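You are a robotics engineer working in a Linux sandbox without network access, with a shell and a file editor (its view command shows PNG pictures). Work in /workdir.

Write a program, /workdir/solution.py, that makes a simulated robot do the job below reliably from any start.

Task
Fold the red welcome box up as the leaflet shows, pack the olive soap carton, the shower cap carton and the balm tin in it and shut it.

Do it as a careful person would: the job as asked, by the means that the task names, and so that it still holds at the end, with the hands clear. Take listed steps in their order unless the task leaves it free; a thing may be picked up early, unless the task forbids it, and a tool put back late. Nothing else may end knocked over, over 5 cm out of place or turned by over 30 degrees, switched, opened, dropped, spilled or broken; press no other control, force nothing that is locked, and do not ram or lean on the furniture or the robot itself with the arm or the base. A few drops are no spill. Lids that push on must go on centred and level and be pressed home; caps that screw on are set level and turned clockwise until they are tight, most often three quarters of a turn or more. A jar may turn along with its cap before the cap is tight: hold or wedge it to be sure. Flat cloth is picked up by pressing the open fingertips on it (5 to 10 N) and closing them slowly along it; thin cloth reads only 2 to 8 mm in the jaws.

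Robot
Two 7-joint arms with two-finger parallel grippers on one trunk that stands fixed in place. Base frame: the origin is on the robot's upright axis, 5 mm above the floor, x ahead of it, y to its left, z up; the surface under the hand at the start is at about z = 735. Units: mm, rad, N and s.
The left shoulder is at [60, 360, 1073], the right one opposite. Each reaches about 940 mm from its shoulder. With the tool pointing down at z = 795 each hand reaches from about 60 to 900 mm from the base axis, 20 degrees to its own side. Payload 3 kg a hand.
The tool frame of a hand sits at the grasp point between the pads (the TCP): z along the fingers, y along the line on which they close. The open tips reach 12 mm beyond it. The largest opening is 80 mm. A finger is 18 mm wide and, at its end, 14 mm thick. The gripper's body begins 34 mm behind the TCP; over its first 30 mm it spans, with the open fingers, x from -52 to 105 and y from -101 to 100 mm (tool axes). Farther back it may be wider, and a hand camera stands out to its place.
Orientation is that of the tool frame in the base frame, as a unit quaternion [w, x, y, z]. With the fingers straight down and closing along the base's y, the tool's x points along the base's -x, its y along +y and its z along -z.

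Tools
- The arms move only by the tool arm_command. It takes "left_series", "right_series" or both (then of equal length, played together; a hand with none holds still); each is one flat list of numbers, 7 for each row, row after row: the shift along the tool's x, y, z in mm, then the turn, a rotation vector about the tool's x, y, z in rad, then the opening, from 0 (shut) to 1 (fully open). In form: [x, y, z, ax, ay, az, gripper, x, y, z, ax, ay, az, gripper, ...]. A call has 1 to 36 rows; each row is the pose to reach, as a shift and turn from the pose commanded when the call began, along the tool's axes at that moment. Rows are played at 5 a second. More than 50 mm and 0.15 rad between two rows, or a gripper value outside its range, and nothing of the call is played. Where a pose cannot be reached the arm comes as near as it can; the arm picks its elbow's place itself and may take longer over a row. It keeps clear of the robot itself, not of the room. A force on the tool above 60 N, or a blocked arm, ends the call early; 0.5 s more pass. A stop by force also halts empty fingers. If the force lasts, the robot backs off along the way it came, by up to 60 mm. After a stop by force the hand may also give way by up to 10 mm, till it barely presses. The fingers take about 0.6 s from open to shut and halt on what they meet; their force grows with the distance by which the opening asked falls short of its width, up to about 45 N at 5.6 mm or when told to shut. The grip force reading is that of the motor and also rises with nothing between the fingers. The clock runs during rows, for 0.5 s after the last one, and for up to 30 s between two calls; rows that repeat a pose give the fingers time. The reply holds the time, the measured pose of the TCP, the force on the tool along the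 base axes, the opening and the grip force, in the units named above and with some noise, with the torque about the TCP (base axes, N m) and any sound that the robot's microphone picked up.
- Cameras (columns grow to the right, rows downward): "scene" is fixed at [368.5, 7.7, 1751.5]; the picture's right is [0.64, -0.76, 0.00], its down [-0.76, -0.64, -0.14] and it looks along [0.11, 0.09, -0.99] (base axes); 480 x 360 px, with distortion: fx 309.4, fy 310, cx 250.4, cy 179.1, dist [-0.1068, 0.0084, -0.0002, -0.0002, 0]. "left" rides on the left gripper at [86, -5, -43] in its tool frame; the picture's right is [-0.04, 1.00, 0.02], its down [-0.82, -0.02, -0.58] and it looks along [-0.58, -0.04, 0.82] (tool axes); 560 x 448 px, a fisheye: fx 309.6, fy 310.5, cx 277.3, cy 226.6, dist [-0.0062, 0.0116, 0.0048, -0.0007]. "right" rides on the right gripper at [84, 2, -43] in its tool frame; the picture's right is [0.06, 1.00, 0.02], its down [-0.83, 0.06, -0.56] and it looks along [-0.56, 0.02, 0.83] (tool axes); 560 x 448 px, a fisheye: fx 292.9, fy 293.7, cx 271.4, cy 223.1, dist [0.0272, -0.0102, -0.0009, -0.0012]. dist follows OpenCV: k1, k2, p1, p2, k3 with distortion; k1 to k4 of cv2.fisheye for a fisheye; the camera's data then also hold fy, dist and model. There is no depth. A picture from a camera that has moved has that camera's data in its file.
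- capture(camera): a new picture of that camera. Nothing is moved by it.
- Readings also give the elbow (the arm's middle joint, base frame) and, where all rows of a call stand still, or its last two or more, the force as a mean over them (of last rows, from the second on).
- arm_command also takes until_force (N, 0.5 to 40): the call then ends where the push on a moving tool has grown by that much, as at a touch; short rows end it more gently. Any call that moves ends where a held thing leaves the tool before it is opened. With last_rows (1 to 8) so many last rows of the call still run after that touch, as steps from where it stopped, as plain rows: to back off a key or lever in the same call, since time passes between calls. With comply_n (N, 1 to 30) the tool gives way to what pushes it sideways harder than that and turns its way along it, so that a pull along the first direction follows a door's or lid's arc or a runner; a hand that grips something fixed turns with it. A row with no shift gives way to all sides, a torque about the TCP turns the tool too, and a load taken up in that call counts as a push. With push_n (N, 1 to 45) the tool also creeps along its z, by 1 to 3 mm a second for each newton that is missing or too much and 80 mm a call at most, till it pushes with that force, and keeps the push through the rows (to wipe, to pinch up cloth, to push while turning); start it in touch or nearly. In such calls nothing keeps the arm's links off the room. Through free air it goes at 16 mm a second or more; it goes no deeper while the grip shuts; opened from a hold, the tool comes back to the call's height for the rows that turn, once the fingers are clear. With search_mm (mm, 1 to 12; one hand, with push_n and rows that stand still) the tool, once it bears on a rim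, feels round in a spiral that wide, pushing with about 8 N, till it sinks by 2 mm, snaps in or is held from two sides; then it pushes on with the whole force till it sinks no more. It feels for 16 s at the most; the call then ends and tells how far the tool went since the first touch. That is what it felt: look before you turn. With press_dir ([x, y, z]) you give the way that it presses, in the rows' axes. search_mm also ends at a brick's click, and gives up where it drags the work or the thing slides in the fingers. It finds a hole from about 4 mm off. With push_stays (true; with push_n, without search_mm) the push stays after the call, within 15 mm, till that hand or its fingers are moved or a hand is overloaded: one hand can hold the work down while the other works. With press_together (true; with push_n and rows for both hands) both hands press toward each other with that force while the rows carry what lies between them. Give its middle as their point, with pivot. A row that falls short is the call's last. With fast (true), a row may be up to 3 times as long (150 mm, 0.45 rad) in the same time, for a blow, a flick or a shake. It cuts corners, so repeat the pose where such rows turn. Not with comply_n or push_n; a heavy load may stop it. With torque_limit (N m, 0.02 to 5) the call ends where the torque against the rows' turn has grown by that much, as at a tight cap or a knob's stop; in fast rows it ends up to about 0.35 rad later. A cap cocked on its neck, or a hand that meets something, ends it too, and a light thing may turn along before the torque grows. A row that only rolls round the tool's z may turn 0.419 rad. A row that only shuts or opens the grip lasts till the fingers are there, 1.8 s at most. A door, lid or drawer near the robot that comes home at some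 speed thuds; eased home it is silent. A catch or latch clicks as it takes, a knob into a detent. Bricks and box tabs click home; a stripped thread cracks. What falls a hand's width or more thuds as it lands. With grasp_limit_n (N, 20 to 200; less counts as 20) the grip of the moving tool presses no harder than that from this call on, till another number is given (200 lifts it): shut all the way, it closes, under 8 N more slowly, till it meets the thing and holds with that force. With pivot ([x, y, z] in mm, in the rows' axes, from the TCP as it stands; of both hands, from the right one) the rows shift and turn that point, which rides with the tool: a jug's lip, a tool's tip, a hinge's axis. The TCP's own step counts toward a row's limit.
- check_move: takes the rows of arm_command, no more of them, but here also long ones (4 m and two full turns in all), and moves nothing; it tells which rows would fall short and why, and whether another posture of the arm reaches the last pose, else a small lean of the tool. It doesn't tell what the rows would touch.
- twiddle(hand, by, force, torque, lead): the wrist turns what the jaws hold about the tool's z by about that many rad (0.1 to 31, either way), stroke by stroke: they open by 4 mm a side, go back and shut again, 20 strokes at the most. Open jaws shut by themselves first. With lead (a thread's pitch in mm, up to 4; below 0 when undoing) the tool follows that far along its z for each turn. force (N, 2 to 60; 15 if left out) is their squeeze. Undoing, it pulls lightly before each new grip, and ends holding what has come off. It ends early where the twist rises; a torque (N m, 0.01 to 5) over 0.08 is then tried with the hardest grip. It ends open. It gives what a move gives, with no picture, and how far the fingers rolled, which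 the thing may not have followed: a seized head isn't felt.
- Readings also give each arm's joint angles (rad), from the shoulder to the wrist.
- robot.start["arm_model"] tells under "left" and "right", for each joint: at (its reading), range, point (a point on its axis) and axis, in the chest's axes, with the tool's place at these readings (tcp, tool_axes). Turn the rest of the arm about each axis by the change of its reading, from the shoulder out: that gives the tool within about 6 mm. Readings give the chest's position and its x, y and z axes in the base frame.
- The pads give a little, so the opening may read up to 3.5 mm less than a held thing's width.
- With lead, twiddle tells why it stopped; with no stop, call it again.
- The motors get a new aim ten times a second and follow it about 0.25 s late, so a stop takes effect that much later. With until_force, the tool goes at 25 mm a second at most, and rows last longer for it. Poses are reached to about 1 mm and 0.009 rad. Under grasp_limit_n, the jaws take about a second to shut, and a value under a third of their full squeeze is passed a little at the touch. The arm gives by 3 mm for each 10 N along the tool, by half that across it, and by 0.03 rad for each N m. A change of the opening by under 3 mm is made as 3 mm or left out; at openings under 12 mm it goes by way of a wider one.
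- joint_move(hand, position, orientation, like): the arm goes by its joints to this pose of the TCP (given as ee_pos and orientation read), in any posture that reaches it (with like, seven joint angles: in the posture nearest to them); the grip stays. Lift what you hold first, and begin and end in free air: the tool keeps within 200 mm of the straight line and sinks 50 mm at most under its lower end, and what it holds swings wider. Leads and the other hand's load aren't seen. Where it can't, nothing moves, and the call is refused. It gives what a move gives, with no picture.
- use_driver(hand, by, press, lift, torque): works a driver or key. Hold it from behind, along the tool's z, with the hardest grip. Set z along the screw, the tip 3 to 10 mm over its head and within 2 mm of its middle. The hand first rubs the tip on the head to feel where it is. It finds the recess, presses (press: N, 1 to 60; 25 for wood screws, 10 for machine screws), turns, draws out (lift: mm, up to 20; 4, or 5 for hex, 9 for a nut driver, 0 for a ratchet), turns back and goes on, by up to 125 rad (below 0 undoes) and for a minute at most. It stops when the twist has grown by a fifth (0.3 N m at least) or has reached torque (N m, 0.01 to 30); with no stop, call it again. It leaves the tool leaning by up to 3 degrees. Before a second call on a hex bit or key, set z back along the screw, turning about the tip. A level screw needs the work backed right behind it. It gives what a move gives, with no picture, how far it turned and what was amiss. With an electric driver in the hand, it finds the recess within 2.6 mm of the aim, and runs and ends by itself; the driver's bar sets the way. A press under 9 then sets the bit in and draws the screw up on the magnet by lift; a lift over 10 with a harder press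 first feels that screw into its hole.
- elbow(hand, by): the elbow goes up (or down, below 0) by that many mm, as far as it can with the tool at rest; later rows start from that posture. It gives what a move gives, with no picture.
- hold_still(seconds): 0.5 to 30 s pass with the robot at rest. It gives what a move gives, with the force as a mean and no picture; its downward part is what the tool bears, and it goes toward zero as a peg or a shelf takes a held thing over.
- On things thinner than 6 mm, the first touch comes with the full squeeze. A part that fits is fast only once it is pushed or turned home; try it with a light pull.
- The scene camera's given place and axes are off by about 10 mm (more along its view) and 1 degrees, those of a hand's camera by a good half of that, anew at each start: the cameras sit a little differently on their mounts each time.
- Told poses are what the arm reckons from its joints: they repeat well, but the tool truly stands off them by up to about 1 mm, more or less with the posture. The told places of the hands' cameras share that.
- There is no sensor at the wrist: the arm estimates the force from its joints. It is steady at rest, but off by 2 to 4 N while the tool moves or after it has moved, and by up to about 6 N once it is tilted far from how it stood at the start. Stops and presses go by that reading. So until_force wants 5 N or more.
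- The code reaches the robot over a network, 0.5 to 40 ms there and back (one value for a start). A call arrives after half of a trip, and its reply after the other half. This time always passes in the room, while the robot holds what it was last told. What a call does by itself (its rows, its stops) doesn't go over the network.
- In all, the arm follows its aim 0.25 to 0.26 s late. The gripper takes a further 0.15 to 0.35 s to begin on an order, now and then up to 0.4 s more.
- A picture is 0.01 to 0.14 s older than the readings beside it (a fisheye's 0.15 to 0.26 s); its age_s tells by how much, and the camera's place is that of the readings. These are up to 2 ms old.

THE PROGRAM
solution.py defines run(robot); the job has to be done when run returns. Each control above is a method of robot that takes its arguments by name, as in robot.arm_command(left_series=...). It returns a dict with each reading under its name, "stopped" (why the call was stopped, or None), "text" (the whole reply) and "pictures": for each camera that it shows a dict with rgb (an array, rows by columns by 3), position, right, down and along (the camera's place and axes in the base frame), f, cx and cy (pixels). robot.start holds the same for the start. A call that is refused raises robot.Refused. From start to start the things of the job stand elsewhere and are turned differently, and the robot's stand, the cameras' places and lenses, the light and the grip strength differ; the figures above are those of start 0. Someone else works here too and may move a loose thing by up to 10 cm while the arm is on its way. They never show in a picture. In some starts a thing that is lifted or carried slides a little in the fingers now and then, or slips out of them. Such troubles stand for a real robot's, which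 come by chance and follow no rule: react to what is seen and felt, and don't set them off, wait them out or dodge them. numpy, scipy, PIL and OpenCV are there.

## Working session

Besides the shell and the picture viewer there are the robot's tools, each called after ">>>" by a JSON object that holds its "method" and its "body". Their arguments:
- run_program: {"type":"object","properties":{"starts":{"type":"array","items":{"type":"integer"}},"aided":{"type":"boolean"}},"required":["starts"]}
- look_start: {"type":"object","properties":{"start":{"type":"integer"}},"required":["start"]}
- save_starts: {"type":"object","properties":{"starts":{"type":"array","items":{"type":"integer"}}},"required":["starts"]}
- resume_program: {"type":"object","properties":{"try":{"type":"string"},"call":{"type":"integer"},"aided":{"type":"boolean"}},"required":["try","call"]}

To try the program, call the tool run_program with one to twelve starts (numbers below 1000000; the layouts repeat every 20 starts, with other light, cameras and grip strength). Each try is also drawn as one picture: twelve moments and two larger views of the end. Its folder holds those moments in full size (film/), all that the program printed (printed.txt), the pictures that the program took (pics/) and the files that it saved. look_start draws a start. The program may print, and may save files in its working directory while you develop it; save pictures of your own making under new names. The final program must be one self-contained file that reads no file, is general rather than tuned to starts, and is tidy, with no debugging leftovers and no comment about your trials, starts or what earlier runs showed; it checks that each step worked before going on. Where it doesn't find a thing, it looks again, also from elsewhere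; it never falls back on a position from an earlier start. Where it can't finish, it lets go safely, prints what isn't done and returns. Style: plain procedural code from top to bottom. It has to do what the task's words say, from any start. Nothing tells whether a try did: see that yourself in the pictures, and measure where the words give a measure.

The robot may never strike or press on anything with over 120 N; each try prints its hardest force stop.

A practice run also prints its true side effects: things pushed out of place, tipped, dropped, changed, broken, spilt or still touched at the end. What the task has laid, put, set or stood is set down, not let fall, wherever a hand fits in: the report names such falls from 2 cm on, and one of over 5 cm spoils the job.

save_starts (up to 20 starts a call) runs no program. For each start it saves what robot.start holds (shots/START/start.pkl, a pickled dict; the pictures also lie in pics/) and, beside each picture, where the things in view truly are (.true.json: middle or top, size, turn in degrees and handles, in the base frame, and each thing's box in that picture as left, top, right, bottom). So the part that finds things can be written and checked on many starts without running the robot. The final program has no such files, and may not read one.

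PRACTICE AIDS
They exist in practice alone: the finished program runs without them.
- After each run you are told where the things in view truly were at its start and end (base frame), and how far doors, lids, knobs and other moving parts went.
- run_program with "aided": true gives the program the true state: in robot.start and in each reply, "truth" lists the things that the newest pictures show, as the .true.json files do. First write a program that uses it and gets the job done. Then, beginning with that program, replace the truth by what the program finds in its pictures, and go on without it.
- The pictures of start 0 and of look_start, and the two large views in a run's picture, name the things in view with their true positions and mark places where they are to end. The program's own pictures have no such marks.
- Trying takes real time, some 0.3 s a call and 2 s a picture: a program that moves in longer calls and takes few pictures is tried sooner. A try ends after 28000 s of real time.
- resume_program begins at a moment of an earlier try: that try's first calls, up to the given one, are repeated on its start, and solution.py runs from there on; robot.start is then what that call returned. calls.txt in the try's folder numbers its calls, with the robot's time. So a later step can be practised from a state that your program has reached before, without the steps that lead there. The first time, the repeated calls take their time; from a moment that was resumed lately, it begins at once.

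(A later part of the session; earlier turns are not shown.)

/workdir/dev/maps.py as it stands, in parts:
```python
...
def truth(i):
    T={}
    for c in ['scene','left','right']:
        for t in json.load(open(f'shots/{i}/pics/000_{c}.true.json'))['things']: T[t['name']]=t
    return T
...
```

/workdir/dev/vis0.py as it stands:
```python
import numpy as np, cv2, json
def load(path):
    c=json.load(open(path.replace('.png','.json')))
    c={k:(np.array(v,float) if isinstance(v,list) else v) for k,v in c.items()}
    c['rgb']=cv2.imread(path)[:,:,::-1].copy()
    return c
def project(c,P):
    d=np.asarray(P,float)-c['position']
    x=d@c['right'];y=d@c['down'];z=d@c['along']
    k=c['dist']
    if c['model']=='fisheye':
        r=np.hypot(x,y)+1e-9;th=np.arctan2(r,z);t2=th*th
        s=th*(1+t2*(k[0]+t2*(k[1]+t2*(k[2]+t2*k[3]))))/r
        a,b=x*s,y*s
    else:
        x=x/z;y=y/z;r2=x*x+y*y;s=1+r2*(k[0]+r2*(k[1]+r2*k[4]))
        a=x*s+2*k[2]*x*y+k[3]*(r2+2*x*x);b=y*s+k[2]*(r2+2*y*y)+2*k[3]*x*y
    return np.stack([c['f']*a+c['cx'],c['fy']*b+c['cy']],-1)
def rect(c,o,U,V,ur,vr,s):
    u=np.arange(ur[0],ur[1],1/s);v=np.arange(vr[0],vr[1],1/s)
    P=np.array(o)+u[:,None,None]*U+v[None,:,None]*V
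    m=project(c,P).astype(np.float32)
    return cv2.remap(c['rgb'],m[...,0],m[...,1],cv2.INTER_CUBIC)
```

```bash
cd /workdir && cat src/40_see.py src/50_place.py
```

```text
# ---------------------------------------------------------------- seeing the box

def as_view(hand, picture):
    return dict(picture, hand=hand, rgb=picture["rgb"].astype(np.float32),
                axes=np.stack([picture["right"], picture["down"], picture["along"]], axis=1))


def snap(hands):
    pause(0.5)
    return [as_view(hand, state["robot"].capture(camera=hand)["pictures"][hand]) for hand in hands]


def eye(view, trims=None):
    """The camera's place and axes, corrected by what was learnt about its mount."""
    trim = (trims or state["trims"])[view["hand"]]
    return view["position"] + view["axes"] @ trim[:3], view["axes"] @ turn(trim[3:], 1.0)


def project(view, points, trims=None):
    place, axes = eye(view, trims)
    local = (points - place) @ axes
    radius = np.hypot(local[..., 0], local[..., 1]) + 1e-9
    angle = np.arctan2(radius, local[..., 2])
    square = np.minimum(angle, 1.2) ** 2
    k = view["dist"]
    scale = angle * (1 + square * (k[0] + square * (k[1] + square * (k[2] + square * k[3])))) / radius
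    return np.stack([view["f"] * local[..., 0] * scale + view["cx"], view["fy"] * local[..., 1] * scale + view["cy"]], axis=-1)


def in_picture(view, pixels):
    height, width = view["rgb"].shape[:2]
    column, row = pixels[..., 0], pixels[..., 1]
    lit = np.hypot(column - view["cx"], row - view["cy"]) < 0.52 * width
    return lit & (column > 2) & (column < width - 3) & (row > 2) & (row < height - 3)


def colours_at(view, pixels):
    pixels = pixels.astype(np.float32)
    return cv2.remap(view["rgb"], pixels[..., 0], pixels[..., 1], cv2.INTER_LINEAR)


def redness(colours):
    return (colours[..., 0] - colours[..., 1]) / (colours[..., 0] + colours[..., 1] + 12.0)


def from_above(view, height, xs=MAP_X, ys=MAP_Y):
    """The picture laid out on a level plane, and which cells of the plane it covers."""
    pixels = project(view, np.stack(np.meshgrid(xs, ys, [height], indexing="ij"), axis=-1)[:, :, 0])
    return colours_at(view, pixels), in_picture(view, pixels)


def flat_blank(x, y, z, yaw):
    return dict({name: 0.0 for name in PANELS if name != "base"}, x=x, y=y, z=z, yaw=yaw, tipped=0.0)


def footprint(box):
    cells = np.zeros((MAP_X.size, MAP_Y.size), np.uint8)
    for name, (rotation, shift) in panel_frames(box).items():
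        corners = np.array(PANELS[name][3]) @ rotation[:, :2].T + shift
        cv2.fillConvexPoly(cells, np.round((corners[:, 1::-1] - [MAP_Y[0], MAP_X[0]]) / CELL).astype(np.int32), 1)
    return cells


def find_blank(views, height):
    """The flat blank's rough place, by matching its outline with what is red on the table; None if it isn't there."""
    votes = np.zeros((MAP_X.size, MAP_Y.size), np.float32)
    for view in views:
        colours, seen = from_above(view, height)
        votes += seen * np.where(redness(colours) > 0.33, 1.5, -1.0)
    votes = np.pad(np.clip(votes, -1, 1), 80)
    best = (0.0, None)
    for yaw in range(-180, 180, 4):
        shape = footprint(flat_blank(MAP_X[80], MAP_Y[80], height, yaw))[:161, :161].astype(np.float32)
        scores = cv2.matchTemplate(votes, 2 * shape - cv2.dilate(shape, np.ones((9, 9))), cv2.TM_CCORR) / shape.sum()
        row, column = np.unravel_index(scores.argmax(), scores.shape)
        if scores.max() > best[0]:
            best = (scores.max(), flat_blank(MAP_X[row], MAP_Y[column], height, yaw))
    return best[1] if best[0] > 0.8 else None


def bare_table(view):
    """The cells in which this view shows the table's top or the blank."""
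    colours, seen = from_above(view, state["box"]["z"])
    logs = np.log(cv2.GaussianBlur(colours, (0, 0), 0.8) + 6.0)
    tint = np.stack([logs[..., 0] - logs[..., 1], logs[..., 2] - logs[..., 1]], axis=-1)
    away = ndimage.distance_transform_edt(1 - footprint(state["box"])) * CELL
    ring = seen & (away > 12) & (away < 45) & (redness(colours) < 0.15)
    if ring.sum() < 200:
        return np.zeros_like(seen)
    lighter = logs[..., 0] - np.median(logs[ring][:, 0])
    bare = seen & (np.linalg.norm(tint - np.median(tint[ring], axis=0), axis=-1) < np.interp(lighter, [-0.3, 0.2, 0.7, 0.8], [0.3, 0.15, 0.12, 0.0]))
    parts, _ = ndimage.label(ndimage.binary_opening(bare | (away < 14), iterations=3))
    return parts == np.median(parts[away == 0])


def map_table(views):
    """Note the table's near edge (from the last view) and, for each cell, the distance to the nearest other thing."""
    bares = [bare_table(view) for view in views]
    columns = [k for k in range(MAP_Y.size) if abs(MAP_Y[k] - state["box"]["y"]) < 300 and bares[-1][:, k].any()]
    rim = np.array([(MAP_X[bares[-1][:, k].argmax()], MAP_Y[k]) for k in columns])
    lines = [(level(skew)[:2], offset) for skew in np.arange(-25, 25, 0.5) for offset in rim[::3] @ level(skew)[:2]]
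    inward, offset = state["edge"] = max(lines, key=lambda line: np.sum(np.abs(rim @ line[0] - line[1]) < 5))
    free = np.any(bares, axis=0) | (MAP_X[:, None] * inward[0] + MAP_Y * inward[1] < offset + 25)
    free = ~ndimage.binary_opening(~free, iterations=2)
    state["room"] = (ndimage.distance_transform_edt(free) - ndimage.distance_transform_edt(~free)) * CELL


def room_at(points):
    cells = (np.asarray(points)[..., :2] - [MAP_X[0], MAP_Y[0]]) / CELL
    return ndimage.map_coordinates(state["room"], np.moveaxis(cells, -1, 0), order=1, mode="nearest")


def on_table(points):
    """How far points lie behind the table's near edge."""
    return np.asarray(points)[..., :2] @ state["edge"][0] - state["edge"][1]


def rim_samples():
    """Points along both rims of every panel: panel numbers, points and directions, in the flat blank."""
    samples = []
    for number, (_, _, _, outline) in enumerate(PANELS.values()):
        for start, end in zip(np.array(outline), np.roll(outline, -1, axis=0)):
            length = np.linalg.norm(end - start)
            way = (end - start) / length
            for along in np.linspace(4, length - 4, int(length / 6)):
                samples += [(number, *(start + along * way), face, *way, 0.0) for face in (-CARD / 2, CARD / 2)]
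    samples = np.array(samples)
    return samples[:, 0].astype(int), samples[:, 1:4], samples[:, 4:]


def placed(box, numbers, points):
    frames = list(panel_frames(box).values())
    rotations, shifts = np.array([frame[0] for frame in frames]), np.array([frame[1] for frame in frames])
    return np.einsum("nij,nj->ni", rotations[numbers], points) + shifts[numbers]


def first_hits(box, place, targets):
    """For rays from `place` through `targets`: the number of the panel met first (-1 for none) and where (1 at the target)."""
    nearest = np.full(len(targets), np.inf)
    numbers = np.full(len(targets), -1)
    for number, (name, (rotation, shift)) in enumerate(panel_frames(box).items()):
        corners = np.array(PANELS[name][3])
        edges = np.roll(corners, -1, axis=0) - corners
        normals = np.vstack([np.stack([edges[:, 1], -edges[:, 0], 0 * edges[:, 0]], axis=1), UP, -UP])
        limits = np.append(np.sum(normals[:-2, :2] * corners, axis=1), [CARD / 2, CARD / 2])
        slopes = (targets - place) @ rotation @ normals.T + 1e-12
        crossings = (limits - normals @ rotation.T @ (place - shift)) / slopes
        enters = np.where(slopes < 0, crossings, 0.0).max(axis=1)
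        hit = (enters < np.where(slopes > 0, crossings, np.inf).min(axis=1)) & (enters < nearest)
        nearest[hit], numbers[hit] = enters[hit], number
    return numbers, nearest


def outline_matches(view, box, span):
    """Pair the rim points that stand against the background with the red border within `span` pixels of them."""
    numbers, points, ways = rim_samples()
    place = eye(view)[0]
    spots = placed(box, numbers, points)
    ahead = placed(box, numbers, points + ways)
    across = np.cross(ahead - spots, spots - place)
    across /= np.linalg.norm(across, axis=1, keepdims=True)
    covered = {step: first_hits(box, place, spots + step * across)[0] >= 0 for step in (-5.0, -2.5, -0.2, 0.2, 2.5, 5.0)}
    outward = sum(way * (covered[-0.2 * way] & covered[-2.5 * way] & ~covered[0.2 * way] & ~covered[2.5 * way] & ~covered[5.0 * way]) for way in (1, -1))
    pixels = project(view, spots)
    normals = (project(view, ahead) - pixels)[:, ::-1] * [1, -1]
    normals *= np.sign(np.sum(normals * (project(view, spots + across * outward[:, None]) - pixels), axis=1, keepdims=True))
    keep = (outward != 0) & in_picture(view, pixels)
    if not keep.any():
        return numbers[:0], points[:0], pixels[:0], normals[:0], numbers[:0]
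    numbers, points, pixels, normals = numbers[keep], points[keep], pixels[keep], normals[keep]
    normals /= np.linalg.norm(normals, axis=1, keepdims=True)

    steps = np.arange(-span - 3, span + 3.1, 0.5)
    tracks = pixels[:, None] + steps[:, None] * normals[:, None]
    colours = colours_at(view, tracks)
    red, seen = redness(colours), in_picture(view, tracks)
    fall = (red[:, :-12] + red[:, 4:-8] - red[:, 8:-4] - red[:, 12:]) / 2
    fall *= (red[:, 2:-10] > 0.3) & (red[:, 12:] < 0.25) & seen[:, 12:] & seen[:, :-12]
    best = np.argmax(fall * (1 - 0.4 * np.abs(steps[6:-6]) / span), axis=1)
    rows = np.arange(len(best))
    excess = (colours[..., 0] - colours[..., 1])[rows[:, None], best[:, None] + np.arange(13)]
    inside, outside = excess[:, :3].mean(axis=1, keepdims=True), excess[:, -2:].mean(axis=1, keepdims=True)
    share = np.clip((excess - outside) / np.maximum(inside - outside, 1.0), 0, 1)
    found = pixels + (steps[best] - 0.25 + 0.5 * share.sum(axis=1))[:, None] * normals
    good = fall[rows, best] > 0.2
    return numbers[good], points[good], found[good], normals[good], numbers


def fit_box(views, box, spreads, spans=(14, 7, 3, 3), trim=False):
    """Fit the box's outline to the views.  `spreads` names what may change and how sure it was before.

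    With `trim` the cameras' mounts are fitted too.  Gives the box and the share of its outline that was found in place.
    """
    names = list(spreads)
    prior = np.array([box[name] for name in names] + [0.0] * 12 * trim)
    spread = np.array(list(spreads.values()) + [6.0, 6.0, 6.0, 0.6, 0.6, 0.6] * 2 * trim)
    values = np.concatenate([prior[:len(names)]] + [state["trims"][hand] for hand in HANDS if trim])

    def unpack(values):
        return dict(box, **dict(zip(names, values))), dict(zip(HANDS, values[-12:].reshape(2, 6))) if trim else state["trims"]

    def misses(values):
        trial, trims = unpack(values)
        return np.concatenate([np.sum((project(view, placed(trial, numbers, points), trims) - found) * normals, axis=1)
                               for view, (numbers, points, found, normals, _) in zip(views, matches)])

    for span in spans:
        matches = [outline_matches(view, unpack(values)[0], span) for view in views]
        for _ in range(3):
            miss = misses(values)
            slopes = np.stack([misses(values + 0.01 * unit) - miss for unit in np.eye(len(values))], axis=1) / 0.01
            weights = 0.5 / (1 + (miss / (0.25 * span)) ** 2)
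            values = values - np.linalg.solve(slopes.T @ (slopes * weights[:, None]) + np.diag(spread ** -2.0),
                                              slopes.T @ (weights * miss) + (values - prior) / spread ** 2)
        state["trims"] = unpack(values)[1]
    return unpack(values)[0], np.sum(np.abs(misses(values)) < 1.5) / max(1, sum(len(match[4]) for match in matches))


# ---------------------------------------------------------------- finding the blank and turning it to the hands

def within_reach(hand, point, reach=740.0):
    way = np.append(point[:2] - SHOULDER[hand], 0.0)
    return point + way * (np.clip(np.linalg.norm(way), 300.0, reach) / np.linalg.norm(way) - 1)


def survey():
    """Find the blank, fit the cameras' mounts to it and map the table.  Gives the views that were used."""
    table = 735.0
    for x, y in ((460, 240), (560, 330), (420, 60)):
        move({"left": [(np.array([x, y, table + 340]), attitude(180, (20, 0)), 80)],
              "right": [(np.array([400, -200, table + 320]), attitude(200), 80)]})
        views = snap(HANDS)
        box = find_blank(views, table)
        if box:
            break
    else:
        raise RuntimeError("the flat box was not found")
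    middle = to_world((0, 40, 290), box)
    for left, right, lean in ((120, 290, 0), (60, 200, 0), (90, 245, 30)):
        move({"left": [(within_reach("left", middle + (150 - 4 * lean) * level(left)), attitude(left, -lean * level(left)), 80)],
              "right": [(within_reach("right", middle + (190 + 6 * lean) * level(right)), attitude(right), 80)]})
        views += snap(HANDS[::-1])
    state["box"], share = fit_box(views, box, {"x": 30, "y": 30, "z": 15, "yaw": 8}, (20, 10, 5, 3, 3), trim=True)
    note('survey', share, state["box"], state["trims"])
    map_table(views)
    return views


def crowding(places, yaw, needs):
    """For places (x, y) of the box: how far each (u, v, room, depth) of `needs` lacks room from other things and depth on the table."""
    needs = np.asarray(needs, float)
    points = np.asarray(places)[..., None, :] + needs[:, :2] @ turn(UP, yaw)[:2, :2].T
    return np.maximum(0.0, np.concatenate([needs[:, 2] - room_at(points), needs[:, 3] - on_table(points)], axis=-1))


def best_place(job):
    """The place for a job where the box and the hands have room and the wrists are in easy reach."""
    yaws, needs, wrists = STATIONS[job]
    places = np.mgrid[350:950:8.0, -100:500:8.0].reshape(2, -1).T
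    options = []
    for yaw in yaws:
        costs = np.sum(crowding(places, yaw, needs) ** 2, axis=1) + 2 * abs(yaw - yaws[0])
        for hand in HANDS:
            for wrist in wrists[hand]:
                reach = np.linalg.norm(places + turn(UP, yaw)[:2, :2] @ wrist - SHOULDER[hand], axis=1)
                costs += ((reach - 590) / 45) ** 4
        options.append((costs.min(), *places[costs.argmin()], yaw))
    note('place', job, min(options))
    _, x, y, yaw = min(options)
    return {"x": x, "y": y, "yaw": wrap(yaw, state["box"]["yaw"])}


def sliding_way(goal):
    """Places of the blank from where it lies to the goal, clear of the other things."""
    box = state["box"]
    count = int(abs(goal["yaw"] - box["yaw"]) / 8 + np.hypot(goal["x"] - box["x"], goal["y"] - box["y"]) / 40) + 4
    straight = np.linspace([box["x"], box["y"], box["yaw"]], [goal["x"], goal["y"], goal["yaw"]], count)

    def places(bends):
        return [dict(box, x=x, y=y, yaw=yaw) for x, y, yaw in straight + np.pad(bends.reshape(-1, 2), ((1, 1), (0, 1)))]

    def costs(bends):
        steps = np.diff(np.pad(bends.reshape(-1, 2), ((1, 1), (0, 0))), axis=0)
        return np.concatenate([0.5 * steps.ravel()] + [crowding((place["x"], place["y"]), place["yaw"], FLAT_NEEDS) for place in places(bends)[1:-1]])

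    return places(least_squares(costs, np.ones(2 * count - 4), x_scale=10.0, diff_step=0.01, max_nfev=30).x)


def slide_blank(way):
    """Press a fingertip of each hand on the flat blank and slide it along the way."""
    across = level(100 - (way[-1]["yaw"] - way[0]["yaw"]) / 2 - state["box"]["yaw"])
    grips = {}
    for hand in HANDS:
        lean = 8 * level(100) if hand == "left" else 16 * level(240)
        rotation = attitude(100 if hand == "left" else 240, lean)
        grips[hand] = (to_world(SIDE[hand] * 105 * across + UP * (CARD + 14)), rotation, 0)
    travel(grips, 150)
    for hand in HANDS:
        if not feel({hand: -30 * UP}):
            raise RuntimeError("the blank was not felt")
    spots = {hand: to_box(state[hand][0]) - 3.0 * UP for hand in HANDS}
    note('touch', spots)
    move({hand: [shifted(state[hand], -3.0 * UP)] for hand in HANDS}, speed=8)
    move({hand: [(to_world(spots[hand], place), grips[hand][1], 0) for place in way[1:]] for hand in HANDS}, speed=50)
    state["box"] = way[-1]
    rise(HANDS)


def look(spreads, guesses=({},), v=20.0, height=170.0):
    """Look at the box from both its sides and fit what `spreads` names, beginning with each of the guesses."""
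    travel({hand: pose((SIDE[hand] * 150, v, height), attitude(100 - 90 * SIDE[hand]), 80) for hand in HANDS}, height)
    views = snap(HANDS)
    fits = [fit_box(views, dict(state["box"], **guess), dict({"x": 20, "y": 20, "yaw": 8}, **spreads)) for guess in guesses]
    state["box"], share = max(fits, key=lambda fit: fit[1])
    return share
```

```bash
cd /workdir && cat src/60_fold.py src/80_shut.py
```

```text
# ---------------------------------------------------------------- folding

def leading_corner(rotation, way, opening=0.0):
    """The outer corner of the fingertips (tool axes) that lies farthest along `way`."""
    corners = [np.array([x, y * (opening / 2 + 13), 0.0]) for x in (-8.5, 8.5) for y in (-1, 1)]
    return max(corners, key=lambda corner: rotation @ corner @ way)


def facing_in(hand, lean=0.0):
    """A hand at its own side of the box, its camera and its wrist's lean pointing away from the other hand."""
    heading = 90 - 90 * SIDE[hand]
    return attitude(heading, lean * level(heading))


def press(hand, force, by=(0.0, 0.0, 0.0)):
    """Lower the fingertips onto the card under them and hold it down, drawing it by `by` (box frame)."""
    if not feel({hand: -20 * UP}):
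        raise RuntimeError("the card was not under the holding hand")
    hold_down(hand, force, to_world(by) - to_world((0, 0, 0)))


def folding_pose(fold, angle, radius, lean=0.0):
    """A finger's corner on the outer face of a panel that stands at `angle` about a crease on the table."""
    outward = level(fold["outward"])
    rotation = attitude(fold["heading"], lean * outward)
    along, normal = cosd(angle) * outward + sind(angle) * UP, sind(angle) * outward - cosd(angle) * UP
    spot = leading_corner(rotation, -normal if angle > 90 else -outward, fold["opening"])
    return pose(fold["crease"] + UP * CARD / 2 + radius * along + normal * CARD / 2, rotation, fold["opening"], spot)


def before_edge(fold):
    return shifted(folding_pose(fold, 0, fold["width"] + 9), 7 * UP)


def bite_edge(hand, fold):
    """Press a finger's upright corner into a flat panel's edge and lift that off the table."""
    if feel({hand: -11 * UP}, speed=6):
        fold["crease"] = fold["crease"] + UP * to_box(state[hand][0])[2]
    move({hand: [folding_pose(fold, 0, fold["width"] - BITE - 1)]}, speed=12)
    outward = level(fold["outward"])
    fold["crease"] = fold["crease"] + outward * (outward @ (to_box(measured(hand)[0]) - to_box(folding_pose(fold, 0, fold["width"])[0])))
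    move({hand: [folding_pose(fold, angle, fold["width"] - BITE) for angle in range(0, 31, 5)]}, speed=12)


def carry_over(hand, fold, final, dwell):
    """Carry a lifted panel on past upright to `final`, let the crease set, and let the panel come back."""
    angles = np.append(np.arange(36, final, 6), final)
    radii = np.interp(angles, [50, 100], [fold["width"] - BITE, 31])
    move({hand: [folding_pose(fold, angle, radius, np.interp(angle, [40, 110], [0, 12])) for angle, radius in zip(angles, radii)]}, speed=30)
    pause(dwell)
    move({hand: [folding_pose(fold, angle, 33, 12) for angle in np.linspace(final, 65, 7)]}, speed=60)


def fold_up(hand, holder, panel, v, final, dwell):
    """Fold up this hand's side wall or wing, while the other hand holds down the panel that it hangs on."""
    sign = SIDE[hand]
    _, crease, _, outline = PANELS[panel + "+"]
    fold = {"crease": np.array([sign * crease[0], v, 0]), "width": max(u for u, _ in outline) - crease[0],
            "outward": 90 - 90 * sign, "heading": 125 - 90 * sign, "opening": 0}
    travel({holder: pose((-sign * (56 if panel == "side" else 46), v, CARD + 10), facing_in(holder, 10), 50), hand: before_edge(fold)}, 90)
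    press(holder, 26)
    bite_edge(hand, fold)
    carry_over(hand, fold, final, dwell)
    rise([hand])
    rise([holder], 90)
    state["box"][panel + MARK[sign]] = 0.57 * final


def on_side_wall(hand, v, lean):
    """A hold astride this hand's side wall, leaning toward the hand's own end of the box: (panel, point, rotation)."""
    sign = SIDE[hand]
    return "side" + MARK[sign], (sign * 114, v, 0), turn((0, sign, 0), 90) @ attitude(sign * 90, lean * level(sign * 90))


def on_flap():
    return "flap", (0, 262, 0), turn((-1, 0, 0), 90) @ DOWN


def holding(hold, box, opening):
    rotation, shift = panel_frames(box)[hold[0]]
    return rotation @ hold[1] + shift, rotation @ hold[2], opening


def pinch(hand, hold, height=100.0):
    ready = holding(hold, state["box"], 44)
    travel({hand: shifted(ready, -36 * ready[1][:, 2])}, height)
    move({hand: [ready]}, speed=25, until_force=15)
    if not 0.2 < set_jaws(hand, 0, grasp_limit_n=200) < 6:
        raise RuntimeError("the card is not in the jaws")


def let_go(hand, opening=36, back=70):
    set_jaws(hand, opening)
    move({hand: [shifted(state[hand], -back * state[hand][1][:, 2])]}, speed=120)


def carry(hand, hold, goal):
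    """Slide, turn, tip or fold the box by the panel that the hand holds, till it is as `goal` says."""
    box = state["box"]
    count = 1 + int(max(abs(goal[key] - box[key]) for key in goal) / 8)
    stages = [dict(box, **{key: box[key] + step / count * (goal[key] - box[key]) for key in goal}) for step in range(1, count + 1)]
    move({hand: [holding(hold, stage, 0) for stage in stages]}, speed=70, spin=21)
    state["box"] = stages[-1]


def fold_ear(hand, end, final):
    """Sweep the ear at the front (end -1) or back (end 1) of this hand's side wall round to `final`.

    The fingers lean away from the ear, so that only their tips push it, low down, where it doesn't tilt the wall.
    """
    sign = SIDE[hand]
    crease = panel_point("side" + MARK[sign], sign * 104, end * 63.1)
    path = []
    for angle in np.append(-35, np.linspace(0, final, 15)):
        along, normal = np.array([-sign * sind(angle), end * cosd(angle), 0]), np.array([sign * cosd(angle), end * sind(angle), 0])
        rotation = attitude(90 - 90 * sign, (sign * np.interp(angle, [0, 90, 130, 160], [7, 18, 18, 6]), end * np.interp(angle, [0, 60, 100, 140], [5, 15, 15, 8])))
        spot = (np.interp(angle, [70, 110], [-8.5, 8.5]), sign * end * np.interp(angle, [0, 40], [3, 13]), 0)
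        lift = np.interp(angle, [10, 90], [0, 12])
        path.append(pose(crease + 40 * along + normal * CARD / 2 + lift * UP, rotation, 0, spot))
    travel({hand: path[0]}, 75)
    move({hand: path}, speed=60)
    pause(3)
    move({hand: path[:7:-2]}, speed=100)
    rise([hand], 55)
    state["box"][("front ear" if end < 0 else "back ear") + MARK[sign]] = 85.0


def fold_ears(hand, holder):
    hold = on_side_wall(holder, 0, 20)
    travel({hand: pose((SIDE[hand] * 170, -50, 100), facing_in(hand, 6), 0)}, 80)
    state["box"][hold[0]] = 76.0
    pinch(holder, hold)
    for end in (-1, 1):
        fold_ear(hand, end, 160)
    travel({hand: pose((SIDE[hand] * 190, 0, 100), facing_in(hand, 6), 0)}, 80)
    carry(holder, hold, {hold[0]: 92})
    let_go(holder)
    state["box"].update({hold[0]: 80.0, "side" + MARK[SIDE[hand]]: 70.0})


def rolling_pose(fold, wall, roll, radius, heading, lean, opening=None):
    """The inner finger on the inner wall's outer face, with the front wall at `wall` and the rest bent over by `roll`.

    Without an opening given, the outer finger lies against the upright front wall.
    """
    def way(angle):
        return np.array([0, -cosd(angle), sind(angle)])

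    knuckle = np.array([fold["crease"][0], -66.6, CARD / 2]) + 51 * way(wall) + 6.8 * way(wall + min(0.83 * roll, 93))
    normal = way(wall + roll - 90)
    rotation = attitude(heading, lean * level(-90))
    corner = knuckle + radius * way(wall + roll) + normal * CARD / 2
    inner = corner - 13 * rotation[:, 1]
    if wall + roll > 120:
        inner += normal * max(0.0, (corner - inner) @ normal)
    if opening is None:
        opening = (inner[1] + 68.6) / cosd(lean)
    return pose(inner + [0, fold["crease"][1] + 121, fold["crease"][2]], rotation, opening, (8.5, opening / 2, 0))


def fold_front():
    fold = {"crease": np.array([20.0, -121, 0]), "width": 53.0, "outward": -90, "heading": 145, "opening": 70}
    hold = on_side_wall("left", 34, 24)
    travel({"right": pose((-160, -140, 150), attitude(180), 70)}, 150)
    state["box"]["side+"] = 90.0
    pinch("left", hold)
    carry("left", hold, best_place("front"))
    travel({"right": before_edge(fold)}, 90)
    bite_edge("right", fold)
    angles = np.arange(35, 86, 5)
    move({"right": [folding_pose(fold, angle, np.interp(angle, [50, 85], [53 - BITE, 42])) for angle in angles]}, speed=25)
    curl = [(20, 66, 145, 0), (40, 68, 150, 0), (50, 72, 160, 5), (60, 78, 170, 10), (70, 86, 180, 16), (80, 96, 180, 22)]
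    move({"right": [rolling_pose(fold, wall, roll, 39, heading, lean, 70) for wall, roll, heading, lean in curl]}, speed=30, spin=20)
    state["fold"] = fold


def roll_front():
    fold = state["fold"]
    move({"right": [rolling_pose(fold, 80 + k, 96 + k / 2, 39 + k / 2, 180, 22, 70 - 3 * k) for k in range(1, 10)]}, speed=6)
    let_go("left", 30, 130)
    rolls = np.arange(100, 181, 5)
    move({"right": [rolling_pose(fold, 90, roll, np.interp(roll, [100, 180], [44, 33]), 180, np.interp(roll, [100, 150], [22, 0])) for roll in rolls]}, speed=10, spin=10)


def lock_front():
    """Squeeze the inner wall over its slots and push it down, gripping lightly, till its tabs click home."""
    home = rolling_pose(state["fold"], 90, 180, 33, 180, 0, 13)
    state["clicks"] = 0
    for force in (32, 42, 50):
        set_jaws("right", 0, grasp_limit_n=200)
        follow({"right": [home]}, wait=2)
        set_jaws("right", 0, grasp_limit_n=20)
        push_down("right", force)
        if state["clicks"]:
            break
    follow({"right": [shifted(home, -6 * UP, 24)]}, wait=2)
    push_down("right", 25)
    rise(["right"], 100)
    state["box"].update({name: 90.0 for name in ("front wall", "wall top", "inner wall", "side+", "side-", "front ear+", "front ear-")})


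def fold_back():
    """Tip the tray over its back crease, so that the table folds the back wall, and set it down again."""
    hold = on_side_wall("left", -25, -35)
    park(HANDS)
    pinch("left", hold)
    carry("left", hold, best_place("back"))
    carry("left", hold, {"tipped": 92, "back wall": 92})
    pause(6)
    carry("left", hold, {"tipped": 0, "back wall": 52})
    let_go("left", 30, 100)


def fold_flap():
    """Take the raised lid by its flap, lay it flat, bend the flap over and turn the wings toward the hands."""
    park(HANDS)
    pinch("left", on_flap(), 230)
    carry("left", on_flap(), {"tipped": state["box"]["back wall"], "lid": 0, "flap": 90})
    carry("left", on_flap(), {"flap": 116})
    pause(4)
    carry("left", on_flap(), {"flap": 85})
    carry("left", on_flap(), best_place("wings"))
    carry("left", on_flap(), {"flap": 70})
    let_go("left")


def set_tray_down():
    """Turn the box by its flap so that its front is toward the right hand, and rock it back onto its base."""
    park(HANDS)
    pinch("left", on_flap(), 150)
    carry("left", on_flap(), best_place("lid"))
    carry("left", on_flap(), {"tipped": 0})
    let_go("left")


# ---------------------------------------------------------------- shutting

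def rising(angle):
    """The direction that rises by `angle` from the way in which the flat lid lay."""
    return np.array([0.0, cosd(angle), sind(angle)])


def lid_end(u, wall, lid):
    return np.array([u, 66.6, CARD / 2]) + 51 * rising(wall) + 123 * rising(wall + lid)


def behind_lid(wall, lid, inset=14.0):
    """The left hand's front finger against the lid's outer face, `inset` from its end."""
    corner = lid_end(-28, wall, lid) + rising(wall + lid - 90) * CARD / 2 - inset * rising(max(wall + lid, 62))
    return pose(corner, attitude(0, (0, 42)), 66, (0, 46, 0))


def astride_hinge(lid):
    """The left hand with one finger behind the upright back wall and the other on the lid."""
    return pose((-28, 68.5, 42), attitude(0, (0, 99 - lid)), 66, (0, -33, 0))


def before_flap(lid, flap):
    """The right hand's fingertips on the outer face of the flap."""
    slope = 90 + lid + flap
    corner = lid_end(14, 90, lid) + 26 * rising(slope) + rising(slope - 90) * CARD / 2
    return pose(corner, attitude(-90, (0, np.interp(flap, [60, 100], [-32, -25]))), 78, (-8.5, 0, 0))


def backward(distance):
    return distance * level(state["box"]["yaw"] + 90)


def raise_lid():
    """Hold the front wall down by its corner, push the back wall upright and bring the lid over."""
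    wall, lid = state["box"]["back wall"], state["box"]["lid"]
    park(HANDS)
    holder = pose((-86, -65, 64), attitude(-90, (0, -45)), 0, (8.5, 0, 0))
    travel({"right": holder, "left": shifted(behind_lid(wall, lid), backward(90))}, 230)
    press("right", 20)
    move({"left": [behind_lid(*angles) for angles in np.linspace((wall, lid), (90, max(18, lid)), 8)]}, speed=70, wait=10)
    angles = np.linspace(max(18, lid), 52, 6)
    move({"left": [behind_lid(90, angle, inset) for angle, inset in zip(angles, np.linspace(14, 48, 6))] + [astride_hinge(60)]}, speed=40, wait=3)
    move({"right": [holder, shifted(holder, backward(-45) + 25 * UP)]}, speed=80, wait=1)
    settle(["right"])


def tuck_flap():
    """Bend the flap in, lower the lid till the flap is behind the front wall, and press it home."""
    move({"right": [shifted(before_flap(60, 45), backward(-25))]})
    move({"right": [before_flap(60, flap) for flap in range(45, 106, 10)]}, speed=30)
    angles = np.linspace(60, 75, 6)
    move({"left": [astride_hinge(angle) for angle in angles], "right": [before_flap(angle, min(110, 178 - angle)) for angle in angles]}, speed=15)
    move({"right": [shifted(state["right"], backward(-90) + 40 * UP)]}, speed=80)
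    move({"left": [astride_hinge(angle) for angle in (80, 85, 91)]}, speed=15, spin=10)
    pause(6)
    move({"left": [shifted(state["left"], backward(10) + 10 * UP), shifted(state["left"], backward(150) + 150 * UP)]}, speed=100)
    state["box"].update({"back wall": 88.0, "lid": 91.0, "flap": 90.0})


def press_lid():
    travel({"right": pose((0, -54, 64), attitude(-90), 60)}, 110)
    feel({"right": -16 * UP}, 12, 6)
    pause(8)
    rise(["right"])
```

```bash
cd /workdir && cat dev/build.py dev/shim.py dev/m1.py dev/m2.py dev/show.py dev/v.py dev/maps.py
```

```text
"""build.py MAIN [RUN TAG]: solution.py from src + shim + dev/MAIN.py, with the state at TAG of RUN."""
import sys, glob, pickle, base64, zlib
src = ''.join(open(f).read() for f in sorted(glob.glob('/workdir/src/*.py')))
if len(sys.argv) > 1:
    src += '\n' + open('/workdir/dev/shim.py').read(); saved = None
    if len(sys.argv) > 2:
        sys.path.insert(0, '/workdir/dev'); from show import records
        m = [m for m in records(sys.argv[2], 'marks.pkl') if m[0] == sys.argv[3]][0]
        saved = base64.b64encode(zlib.compress(pickle.dumps(m))).decode(); print('resume at call', m[1])
    src += f'\nSAVED = {saved!r}\n' + open(f'/workdir/dev/{sys.argv[1]}.py').read()
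open('/workdir/solution.py', 'w').write(src); compile(src, 'solution.py', 'exec')
# ---------------------------------------------------------------- development aids
import pickle, time, json
TRUE = {'side+':'right side','side-':'left side','front ear+':'right front ear','front ear-':'left front ear','back ear+':'right back ear','back ear-':'left back ear','front wall':'front wall','wall top':'wall top','inner wall':'inner wall','back wall':'back wall','lid':'lid','wing+':'right lid wing','wing-':'left lid wing','flap':'lid flap'}
ABBR = dict(zip(TRUE, 'S+ S- FE+ FE- BE+ BE- FW WT IW BW LID W+ W- FL'.split()))
DEV = {'truth': {}, 'live': {}, 'n': 0, 'tag': '', 'chunk': 36}
def note(*a):
    with open('log.txt', 'a') as f: print('#', *a, file=f)
def true_box():
    T = DEV['live']; b = T.get('red welcome box') or DEV['truth']['red welcome box']
    box = dict(x=b['centre'][0], y=b['centre'][1], z=DEV['z'], yaw=b['yaw'], tipped=0.0)
    for k, n in TRUE.items(): box[k] = DEV['truth'].get('red welcome box ' + n, {'now': 0.0})['now']
    def res(p):
        F = panel_frames(dict(box, x=p[0], y=p[1], yaw=p[2], tipped=p[3])); r = list(F['base'][1] - b['centre']) + [0.3 * wrap(p[2] - b['yaw']), 0.3 * (p[3] - b['tilt'])]
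        for k, n in TRUE.items():
            t = T.get('red welcome box ' + n)
            if t:
                _, c, w, _ = PANELS[k]; R, s = F[k]
                d = R.T @ (np.array(t['pivot']) - s) - [c[0], c[1], 0]
                r += [d @ [w[0], w[1], 0], d[2]] if ('ear' in k or 'wing' in k) else list(d)
        return r
    p = least_squares(res, [box['x'], box['y'], box['yaw'], b['tilt']]).x
    return dict(box, x=p[0], y=p[1], yaw=p[2], tipped=p[3])
def take_truth(r):
    if 'truth' in r:
        DEV['live'] = {t['name']: t for t in r['truth']}; DEV['truth'].update(DEV['live'])
        if 'z' not in DEV and 'red welcome box' in DEV['truth']: DEV['z'] = DEV['truth']['red welcome box']['foot_top_z'][0]
class Spy:
    def __init__(self, robot):
        self.robot = robot; self.start = robot.start; self.Refused = robot.Refused; take_truth(robot.start)
    def __getattr__(self, name):
        def call(**kw):
            r = getattr(self.robot, name)(**kw); DEV['n'] += 1; take_truth(r)
            rec = {k: v for k, v in r.items() if k != 'pictures'}
            rec.update(call=name, n=DEV['n'], tag=DEV['tag'], kw={k: (len(v) // 7 if k.endswith('series') else v) for k, v in kw.items()}, box=dict(state.get('box') or {}))
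            with open('log.pkl', 'ab') as f: pickle.dump(rec, f)
            return r
        return call
def tag(t):
    DEV['tag'] = t
    note(DEV['n'], t)
    with open('marks.pkl', 'ab') as f: pickle.dump((t, DEV['n'], {k: v for k, v in state.items() if k not in ('robot', 'reply')}, dict(DEV)), f)
_send = send
def send(rows, **options):
    c = DEV['chunk']; n = len(next(iter(rows.values())))
    if options or c >= 36: return _send(rows, **options)
    for i in range(0, n, c):
        out = _send({h: p[i:i + c] for h, p in rows.items()})
        if out != 'done': break
    return out
def true_room():
    free = np.ones((MAP_X.size, MAP_Y.size), np.uint8)
    for n, t in DEV['truth'].items():
        if 'welcome box' in n or 'size' not in t or 'centre' not in t or t['foot_top_z'][1] < DEV['z'] + 5: continue
        P = np.array([(a * t['size'][0] / 2, b * t['size'][1] / 2, 0) for a, b in ((1, 1), (-1, 1), (-1, -1), (1, -1))]) @ turn(UP, t['yaw']).T + t['centre']
        cv2.fillPoly(free, [np.round(np.stack([P[:, 1] - MAP_Y[0], P[:, 0] - MAP_X[0]], 1) / CELL).astype(np.int32)], 0)
    state['room'] = (ndimage.distance_transform_edt(free) - ndimage.distance_transform_edt(1 - free)) * CELL
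    t = DEV['truth']['box leaflet']; n = level(t['yaw'] + 90)[:2]
    state['edge'] = (n, n @ t['centre'][:2] - 96 - 385)
def begin(robot):
    import zlib, base64
    state.update(robot=Spy(robot), reply=robot.start, clicks=0, trims={h: np.zeros(6) for h in HANDS})
    if SAVED:
        m = pickle.loads(zlib.decompress(base64.b64decode(SAVED))); state.update(m[2]); DEV.update(m[3]); take_truth(robot.start); DEV['chunk'] = 36
    else:
        state.update({h: measured(h) for h in HANDS})
def compare():
    if 'red welcome box' not in DEV['truth']: return
    t = true_box(); b = state['box']
    print('cmp', DEV['tag'], ' '.join(f"{ABBR.get(k, k)}={t[k]:.0f}{wrap(b[k] - t[k]):+.1f}" for k in t if abs(t[k]) > 1 or abs(b[k] - t[k]) > 1))
def run(robot):
    begin(robot)
    tag('survey'); views = survey(); first = state['box']; compare()
    goal = best_place(outline_needs(30) + [(-25, -195, 25, 0), (50, -280, 0, -999), (220, -90, 0, -999), (-155, 0, 20, 20)])
    print(goal['x'], goal['y'], state['edge'])
    for k in range(4):
        tag('slide%d' % k)
        way = sliding_way(goal)
        total = abs(way[-1]['yaw'] - way[0]['yaw'])
        DEV['chunk'] = 6
        slide_blank(way[:len(way) // 2 + 1] if total > 75 else way)
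        DEV['chunk'] = 36
        print(look({})); compare()
        b = state['box']
        if abs(b['yaw'] - goal['yaw']) < 6 and np.hypot(b['x'] - goal['x'], b['y'] - goal['y']) < 15: break
    tag('sides'); DEV['chunk'] = 6
    fold_pair(86.5, 51.2, 0, 138, 10); DEV['chunk'] = 36
    state['box'].update({'side+': 78, 'side-': 78})
    print(look({'side+': 10, 'side-': 10})); compare()
    tag('ears')
def run(robot):
    begin(robot)
    go = lambda t: STAGES.index(t) >= STAGES.index(first) and not tag(t)
    STAGES = ['sides', 'ears', 'front', 'roll', 'back', 'flap', 'wings', 'down', 'shut', 'tuck', 'end']; first = DEV['tag']
    if go('sides'):
        fold_up('left', 'right', 'side', 0, 138, 10)
        fold_up('right', 'left', 'side', 0, 138, 10)
        print(look({'side+': 10, 'side-': 10})); compare()
    if go('ears'):
        fold_ears('right', 'left')
        fold_ears('left', 'right')
        print(look({'side+': 10, 'side-': 10})); compare()
    if go('front'):
        fold_front()
    if go('roll'):
        roll_front(); lock_front()
        print(look({})); compare()
    if go('back'):
        DEV['chunk'] = 12
        fold_back(); DEV['chunk'] = 36
        print(look({'back wall': 10, 'lid': 2}, [{'back wall': a} for a in (40, 46, 52, 58)], 80, 210)); compare()
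    if go('flap'):
        DEV['chunk'] = 12
        fold_flap(); DEV['chunk'] = 36
        print(look({'back wall': 5, 'tipped': 5, 'flap': 10}, v=150, height=190)); compare()
    if go('wings'):
        fold_up('left', 'right', 'wing', 197, 162, 5)
        fold_up('right', 'left', 'wing', 197, 162, 5)
        print(look({'back wall': 5, 'tipped': 5, 'flap': 10, 'wing+': 10, 'wing-': 10}, v=150, height=190)); compare()
    if go('down'):
        set_tray_down()
        print(look({'back wall': 10, 'lid': 3, 'flap': 10, 'wing+': 10, 'wing-': 10}, v=80, height=210)); compare()
    if go('shut'):
        DEV['chunk'] = 7
        raise_lid()
    if go('tuck'):
        DEV['chunk'] = 5
        tuck_flap(); DEV['chunk'] = 36
        press_lid(); pause(10)
    tag('end')
import sys, pickle, glob, os
exec(''.join(open(f).read() for f in sorted(glob.glob('/workdir/src/[123]0_*.py'))) + open('/workdir/dev/shim.py').read())
def records(run, name='log.pkl'):
    d = sorted(glob.glob(f'/workdir/runs/{run}*'))[-1]
    with open(d + '/' + name, 'rb') as f:
        while True:
            try: yield pickle.load(f)
            except EOFError: return
def fmt(a, n=0): return ','.join(f'{x:.{n}f}' for x in a)
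if __name__ == '__main__':
    run = sys.argv[1]; want = sys.argv[2] if len(sys.argv) > 2 else ''
    lo, hi = (map(int, want.split('-')) if want[:1].isdigit() else (0, 9999))
    exec(open('/workdir/dev/geo.py').read()); pics = []
    prev = {}; lasttag = None; pb = ''
    for r in records(run):
        take_truth(r)
        if r['call'] == 'capture': continue
        if not (lo <= r['n'] <= hi) or (want and not want[0].isdigit() and not any(r['tag'].startswith(w) for w in want.split(','))): continue
        if r['tag'] != lasttag: print('==', r['tag']); lasttag = r['tag']
        state['reply'] = r; state['box'] = r['box'] if 'yaw' in r['box'] else dict(x=0, y=0, z=0, yaw=0)
        B = turn(UP, state['box']['yaw']); s = f"{r['n']} t{r.get('t', 0):.0f}"
        for h in HANDS:
            if h + '_ee_pos' in r and (h + '_series' in r['kw'] or np.linalg.norm(force_on(h)) > 6):
                s += f" {h[0].upper() if h + '_series' in r['kw'] else h[0]}({fmt(to_box(measured(h)[0]), 1)})F({fmt(B.T @ force_on(h))})"
                if prev.get(h) != round(measured(h)[2]): s += f'w{measured(h)[2]:.1f}'; prev[h] = round(measured(h)[2])
        if 'red welcome box' in DEV['truth']:
            b = true_box(); q = fmt(list(to_box([b['x'], b['y'], b['z']])[:2]) + [wrap(b['yaw'] - state['box']['yaw']), b['tipped']]).replace('-0', '0')
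            if q != pb: s += f' box({q})'; pb = q
            for k in TRUE:
                if abs(prev.get(k, 0) - b[k]) >= 1: s += f' {ABBR[k]}{b[k]:.0f}'; prev[k] = b[k]
            s += ' [' + ' '.join(near({h: measured(h) for h in HANDS}, b)) + ']' if os.environ.get('G') else ''
            if len(sys.argv) > 3 and str(r['n']) in sys.argv[3].split(','): pics += [picture({h: measured(h) for h in HANDS}, b, v) for v in eval(sys.argv[4])]
        if r['stopped']: s += ' STOP ' + ('' if 'until_force' in r['kw'] and 'passed' not in r['stopped'] else r['stopped'][:60])
        for l in r['text'].split('\n'):
            if l and not l.startswith(('t:', 'left_', 'right_', 'chest', 'stopped in', 'stops so', 'left joints', 'right joints')): s += ' | ' + l.replace('out of reach, approached as far as the arm can', 'SHORT')[:170]
        print(s.replace(' []', '').replace('-0,', '0,').replace('-0)', '0)'))
    if pics:
        c = 3 if len(pics) != 4 else 2; pics += [pics[0] * 0] * (-len(pics) % min(c, len(pics)))
        cv2.imwrite('/workdir/tmp/a.png', np.vstack([np.hstack(pics[i:i + c]) for i in range(0, len(pics), c)]))
import sys, pickle, glob, os, time, json
exec(''.join(open(f).read() for f in sorted(glob.glob('/workdir/src/*.py'))) + open('/workdir/dev/shim.py').read())
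state['trims'] = {h: np.zeros(6) for h in HANDS}
def rundir(run): return sorted(glob.glob(f'/workdir/runs/{run}*'))[-1]
def records(run, name='log.pkl'):
    with open(rundir(run) + '/' + name, 'rb') as f:
        while True:
            try: yield pickle.load(f)
            except EOFError: return
def load(path):
    c = json.load(open(path.replace('.png', '.json')))
    c = {k: (np.array(v, float) if isinstance(v, list) else v) for k, v in c.items()}
    c['rgb'] = cv2.imread(path)[:, :, ::-1].copy()
    return as_view(path.split('_')[-1][:-4], c)
def draw(view, box, s=1, matches=False):
    im = cv2.resize(np.clip(view['rgb'][:, :, ::-1] * 1.3, 0, 255).astype(np.uint8), None, fx=s, fy=s, interpolation=cv2.INTER_CUBIC)
    n, p, w = rim_samples(); P = placed(box, n, p); vis = first_hits(box, eye(view)[0], P)[1] > 0.999
    for q in project(view, P[vis]): cv2.circle(im, tuple(np.round((q + 0.5) * s - 0.5).astype(int)), 0 if s < 3 else 1, (0, 255, 255), -1)
    if matches:
        for q in outline_matches(view, box, 3)[2]: cv2.circle(im, tuple(np.round((q + 0.5) * s - 0.5).astype(int)), 1, (255, 255, 0), -1)
    return im
def sheet(ims, cols, name='tmp/a.png'):
    ims = list(ims); ims += [ims[0] * 0] * (-len(ims) % cols)
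    cv2.imwrite('/workdir/' + name, np.vstack([np.hstack(ims[i:i + cols]) for i in range(0, len(ims), cols)]))
def brief(b): return ' '.join(f"{ABBR.get(k, k)}={v:.1f}" for k, v in b.items() if abs(v) > 0.5)
import sys; sys.path.insert(0,'dev')
from vis0 import *
import pickle
def truth(i):
    T={}
    for c in ['scene','left','right']:
        for t in json.load(open(f'shots/{i}/pics/000_{c}.true.json'))['things']: T[t['name']]=t
    return T
if __name__=='__main__':
  out=[]
  for i in range(20):
    d=pickle.load(open(f'shots/{i}/start.pkl','rb'));T=truth(i)
    z=T['red welcome box']['foot_top_z'][0];s=0.32
    im=rect(d['pictures']['scene'],[0,0,z],np.array([-1.,0,0]),np.array([0,-1.,0]),(-1000,-50),(-750,450),s)[:,:,::-1].copy()
    im=cv2.convertScaleAbs(im,alpha=1.4)
    px=lambda x,y:(int((750-y)*s),int((1000-x)*s))
    for x in range(100,1000,100):
        for y in range(-400,750,100): cv2.circle(im,px(x,y),2 if (x==500 or y==0) else 1,(255,255,255),-1)
    cv2.circle(im,px(60,-360),int(780*s),(0,255,255),1)
    cv2.putText(im,str(i),(5,20),0,0.7,(0,255,255),2)
    out.append(im)
  cv2.imwrite('tmp/a.png',np.vstack([np.hstack(out[r*5:r*5+5]) for r in range(4)]))
```

```bash
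cd /workdir && python3 - <<'E'
import sys; sys.path.insert(0,'dev')
from maps import truth
T=truth(18)
for n,t in T.items():
    if 'welcome box ' in n: continue
    print(t)
for i in range(20):
    T=truth(i)
    s=f'{i} '
    for n,t in T.items():
        if any(k in n for k in ('soap','cap','tin','tray')) and 'ext' not in n:
            s+=f" | {n[:12]} ({t['centre'][0]:.0f},{t['centre'][1]:.0f}) {t['yaw']:.0f} {[round(x) for x in t['size']]}"
    print(s)
E
```

```text
{'name': 'red welcome box', 'centre': [567.0, 247.0, 741.0], 'size': [173.0, 133.0, 3.0], 'yaw': 164.0, 'tilt': 0, 'foot_top_z': [739.0, 742.0], 'box': [506, 44, 608, 186]}
{'name': 'olive soap carton', 'centre': [529.0, -200.0, 753.0], 'size': [59.0, 40.0, 21.0], 'yaw': 131.0, 'tilt': 0, 'foot_top_z': [743.0, 764.0], 'box': [294, 51, 361, 113]}
{'name': 'shower cap carton', 'centre': [634.0, -197.0, 752.0], 'size': [60.0, 40.0, 18.0], 'yaw': -31.0, 'tilt': 0, 'foot_top_z': [743.0, 761.0], 'box': [304, 135, 359, 194]}
{'name': 'balm tin', 'centre': [459.0, -164.0, 751.0], 'size': [44.0, 44.0, 17.0], 'yaw': 43.0, 'tilt': 0, 'foot_top_z': [743.0, 760.0], 'box': [331, 1, 378, 43]}
{'name': 'toiletries tray', 'centre': [549.0, -189.0, 745.0], 'size': [134.0, 254.0, 12.0], 'yaw': 72.0, 'tilt': 0, 'foot_top_z': [739.0, 751.0], 'box': [256, -17, 435, 204]}
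{'name': 'fire extinguisher', 'centre': [804.0, -422.0, 908.0], 'size': [196.0, 164.0, 500.0], 'yaw': -177.0, 'tilt': 0, 'foot_top_z': [658.0, 1158.0], 'handles': [[751.0, -417.0, 1087.0]], 'box': [67, 214, 256, 523]}
0  | olive soap c (521,-55) 176 [66, 45, 21] | shower cap c (558,-138) 170 [60, 40, 18] | balm tin (443,-22) 136 [45, 45, 19] | toiletries t (506,-62) 38 [133, 268, 13]
1  | olive soap c (461,-18) -38 [64, 44, 20] | shower cap c (384,-62) -19 [60, 40, 18] | balm tin (541,-16) -73 [45, 45, 17] | toiletries t (468,-37) -66 [131, 253, 11]
2  | olive soap c (500,-96) -144 [58, 39, 21] | shower cap c (443,-150) -64 [60, 40, 18] | balm tin (441,-223) -102 [43, 43, 19] | toiletries t (460,-159) 158 [139, 240, 12]
3  | olive soap c (429,-38) 5 [60, 40, 22] | shower cap c (400,-103) 88 [60, 40, 18] | balm tin (392,-197) -33 [41, 41, 19]
4  | olive soap c (650,-154) -111 [58, 39, 19] | shower cap c (571,-209) -126 [60, 40, 18] | balm tin (474,-228) -5 [41, 41, 19] | toiletries t (572,-197) 109 [124, 276, 12]
5  | olive soap c (733,-164) -75 [58, 39, 19] | shower cap c (643,-167) 122 [60, 40, 18] | balm tin (574,-179) -84 [45, 45, 19]
6  | olive soap c (622,-251) 123 [63, 43, 19] | shower cap c (703,-271) -88 [60, 40, 18] | balm tin (562,-171) -33 [47, 47, 17] | toiletries t (625,-229) 66 [136, 245, 13]
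7  | olive soap c (487,-168) -112 [66, 44, 19] | shower cap c (396,-194) 30 [60, 40, 18] | balm tin (559,-169) -10 [45, 45, 18] | toiletries t (473,-184) -98 [127, 267, 12]
8  | olive soap c (622,-185) -103 [63, 43, 21] | shower cap c (533,-172) 102 [60, 40, 18] | balm tin (707,-176) -24 [47, 47, 17]
9  | olive soap c (485,-209) -108 [58, 40, 20] | shower cap c (418,-177) -166 [60, 40, 18] | balm tin (563,-210) 167 [47, 47, 19]
10  | olive soap c (429,-197) -143 [58, 39, 19] | shower cap c (500,-209) -141 [60, 40, 18] | balm tin (368,-137) -124 [47, 47, 17] | toiletries t (444,-184) 72 [140, 243, 12]
11  | olive soap c (520,-197) -96 [57, 39, 21] | shower cap c (592,-187) 140 [60, 40, 18] | balm tin (658,-162) 133 [46, 46, 17] | toiletries t (580,-182) -76 [139, 263, 13]
12  | olive soap c (653,-167) -97 [65, 44, 21] | shower cap c (581,-144) -100 [60, 40, 18] | balm tin (502,-152) -158 [42, 42, 17] | toiletries t (579,-162) 97 [133, 269, 13]
13  | olive soap c (447,-182) -23 [67, 45, 21] | shower cap c (521,-225) -133 [60, 40, 18] | balm tin (595,-259) -77 [41, 41, 19] | toiletries t (529,-206) -113 [131, 248, 12]
14  | olive soap c (486,-213) -138 [66, 44, 20] | shower cap c (558,-147) -138 [60, 40, 18] | balm tin (596,-80) -62 [41, 41, 17] | toiletries t (546,-157) -38 [131, 281, 13]
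15  | olive soap c (601,-223) 107 [64, 43, 19] | shower cap c (521,-228) 121 [60, 40, 18] | balm tin (660,-186) 142 [42, 42, 19] | toiletries t (604,-207) -78 [126, 247, 12]
16  | olive soap c (685,-223) -76 [58, 39, 19] | shower cap c (665,-144) 70 [60, 40, 18] | balm tin (702,-39) 177 [46, 46, 17] | toiletries t (691,-138) -12 [130, 280, 11]
17  | olive soap c (540,-169) -122 [63, 42, 19] | shower cap c (556,-250) -154 [60, 40, 18] | balm tin (564,-320) 75 [41, 41, 19] | toiletries t (567,-232) -173 [122, 240, 13]
18  | olive soap c (529,-200) 131 [59, 40, 21] | shower cap c (634,-197) -31 [60, 40, 18] | balm tin (459,-164) 43 [44, 44, 17] | toiletries t (549,-189) 72 [134, 254, 12]
19  | olive soap c (581,-197) 48 [66, 45, 21] | shower cap c (511,-219) 120 [60, 40, 18] | balm tin (673,-175) -20 [46, 46, 18] | toiletries t (587,-180) -79 [139, 244, 13]
```

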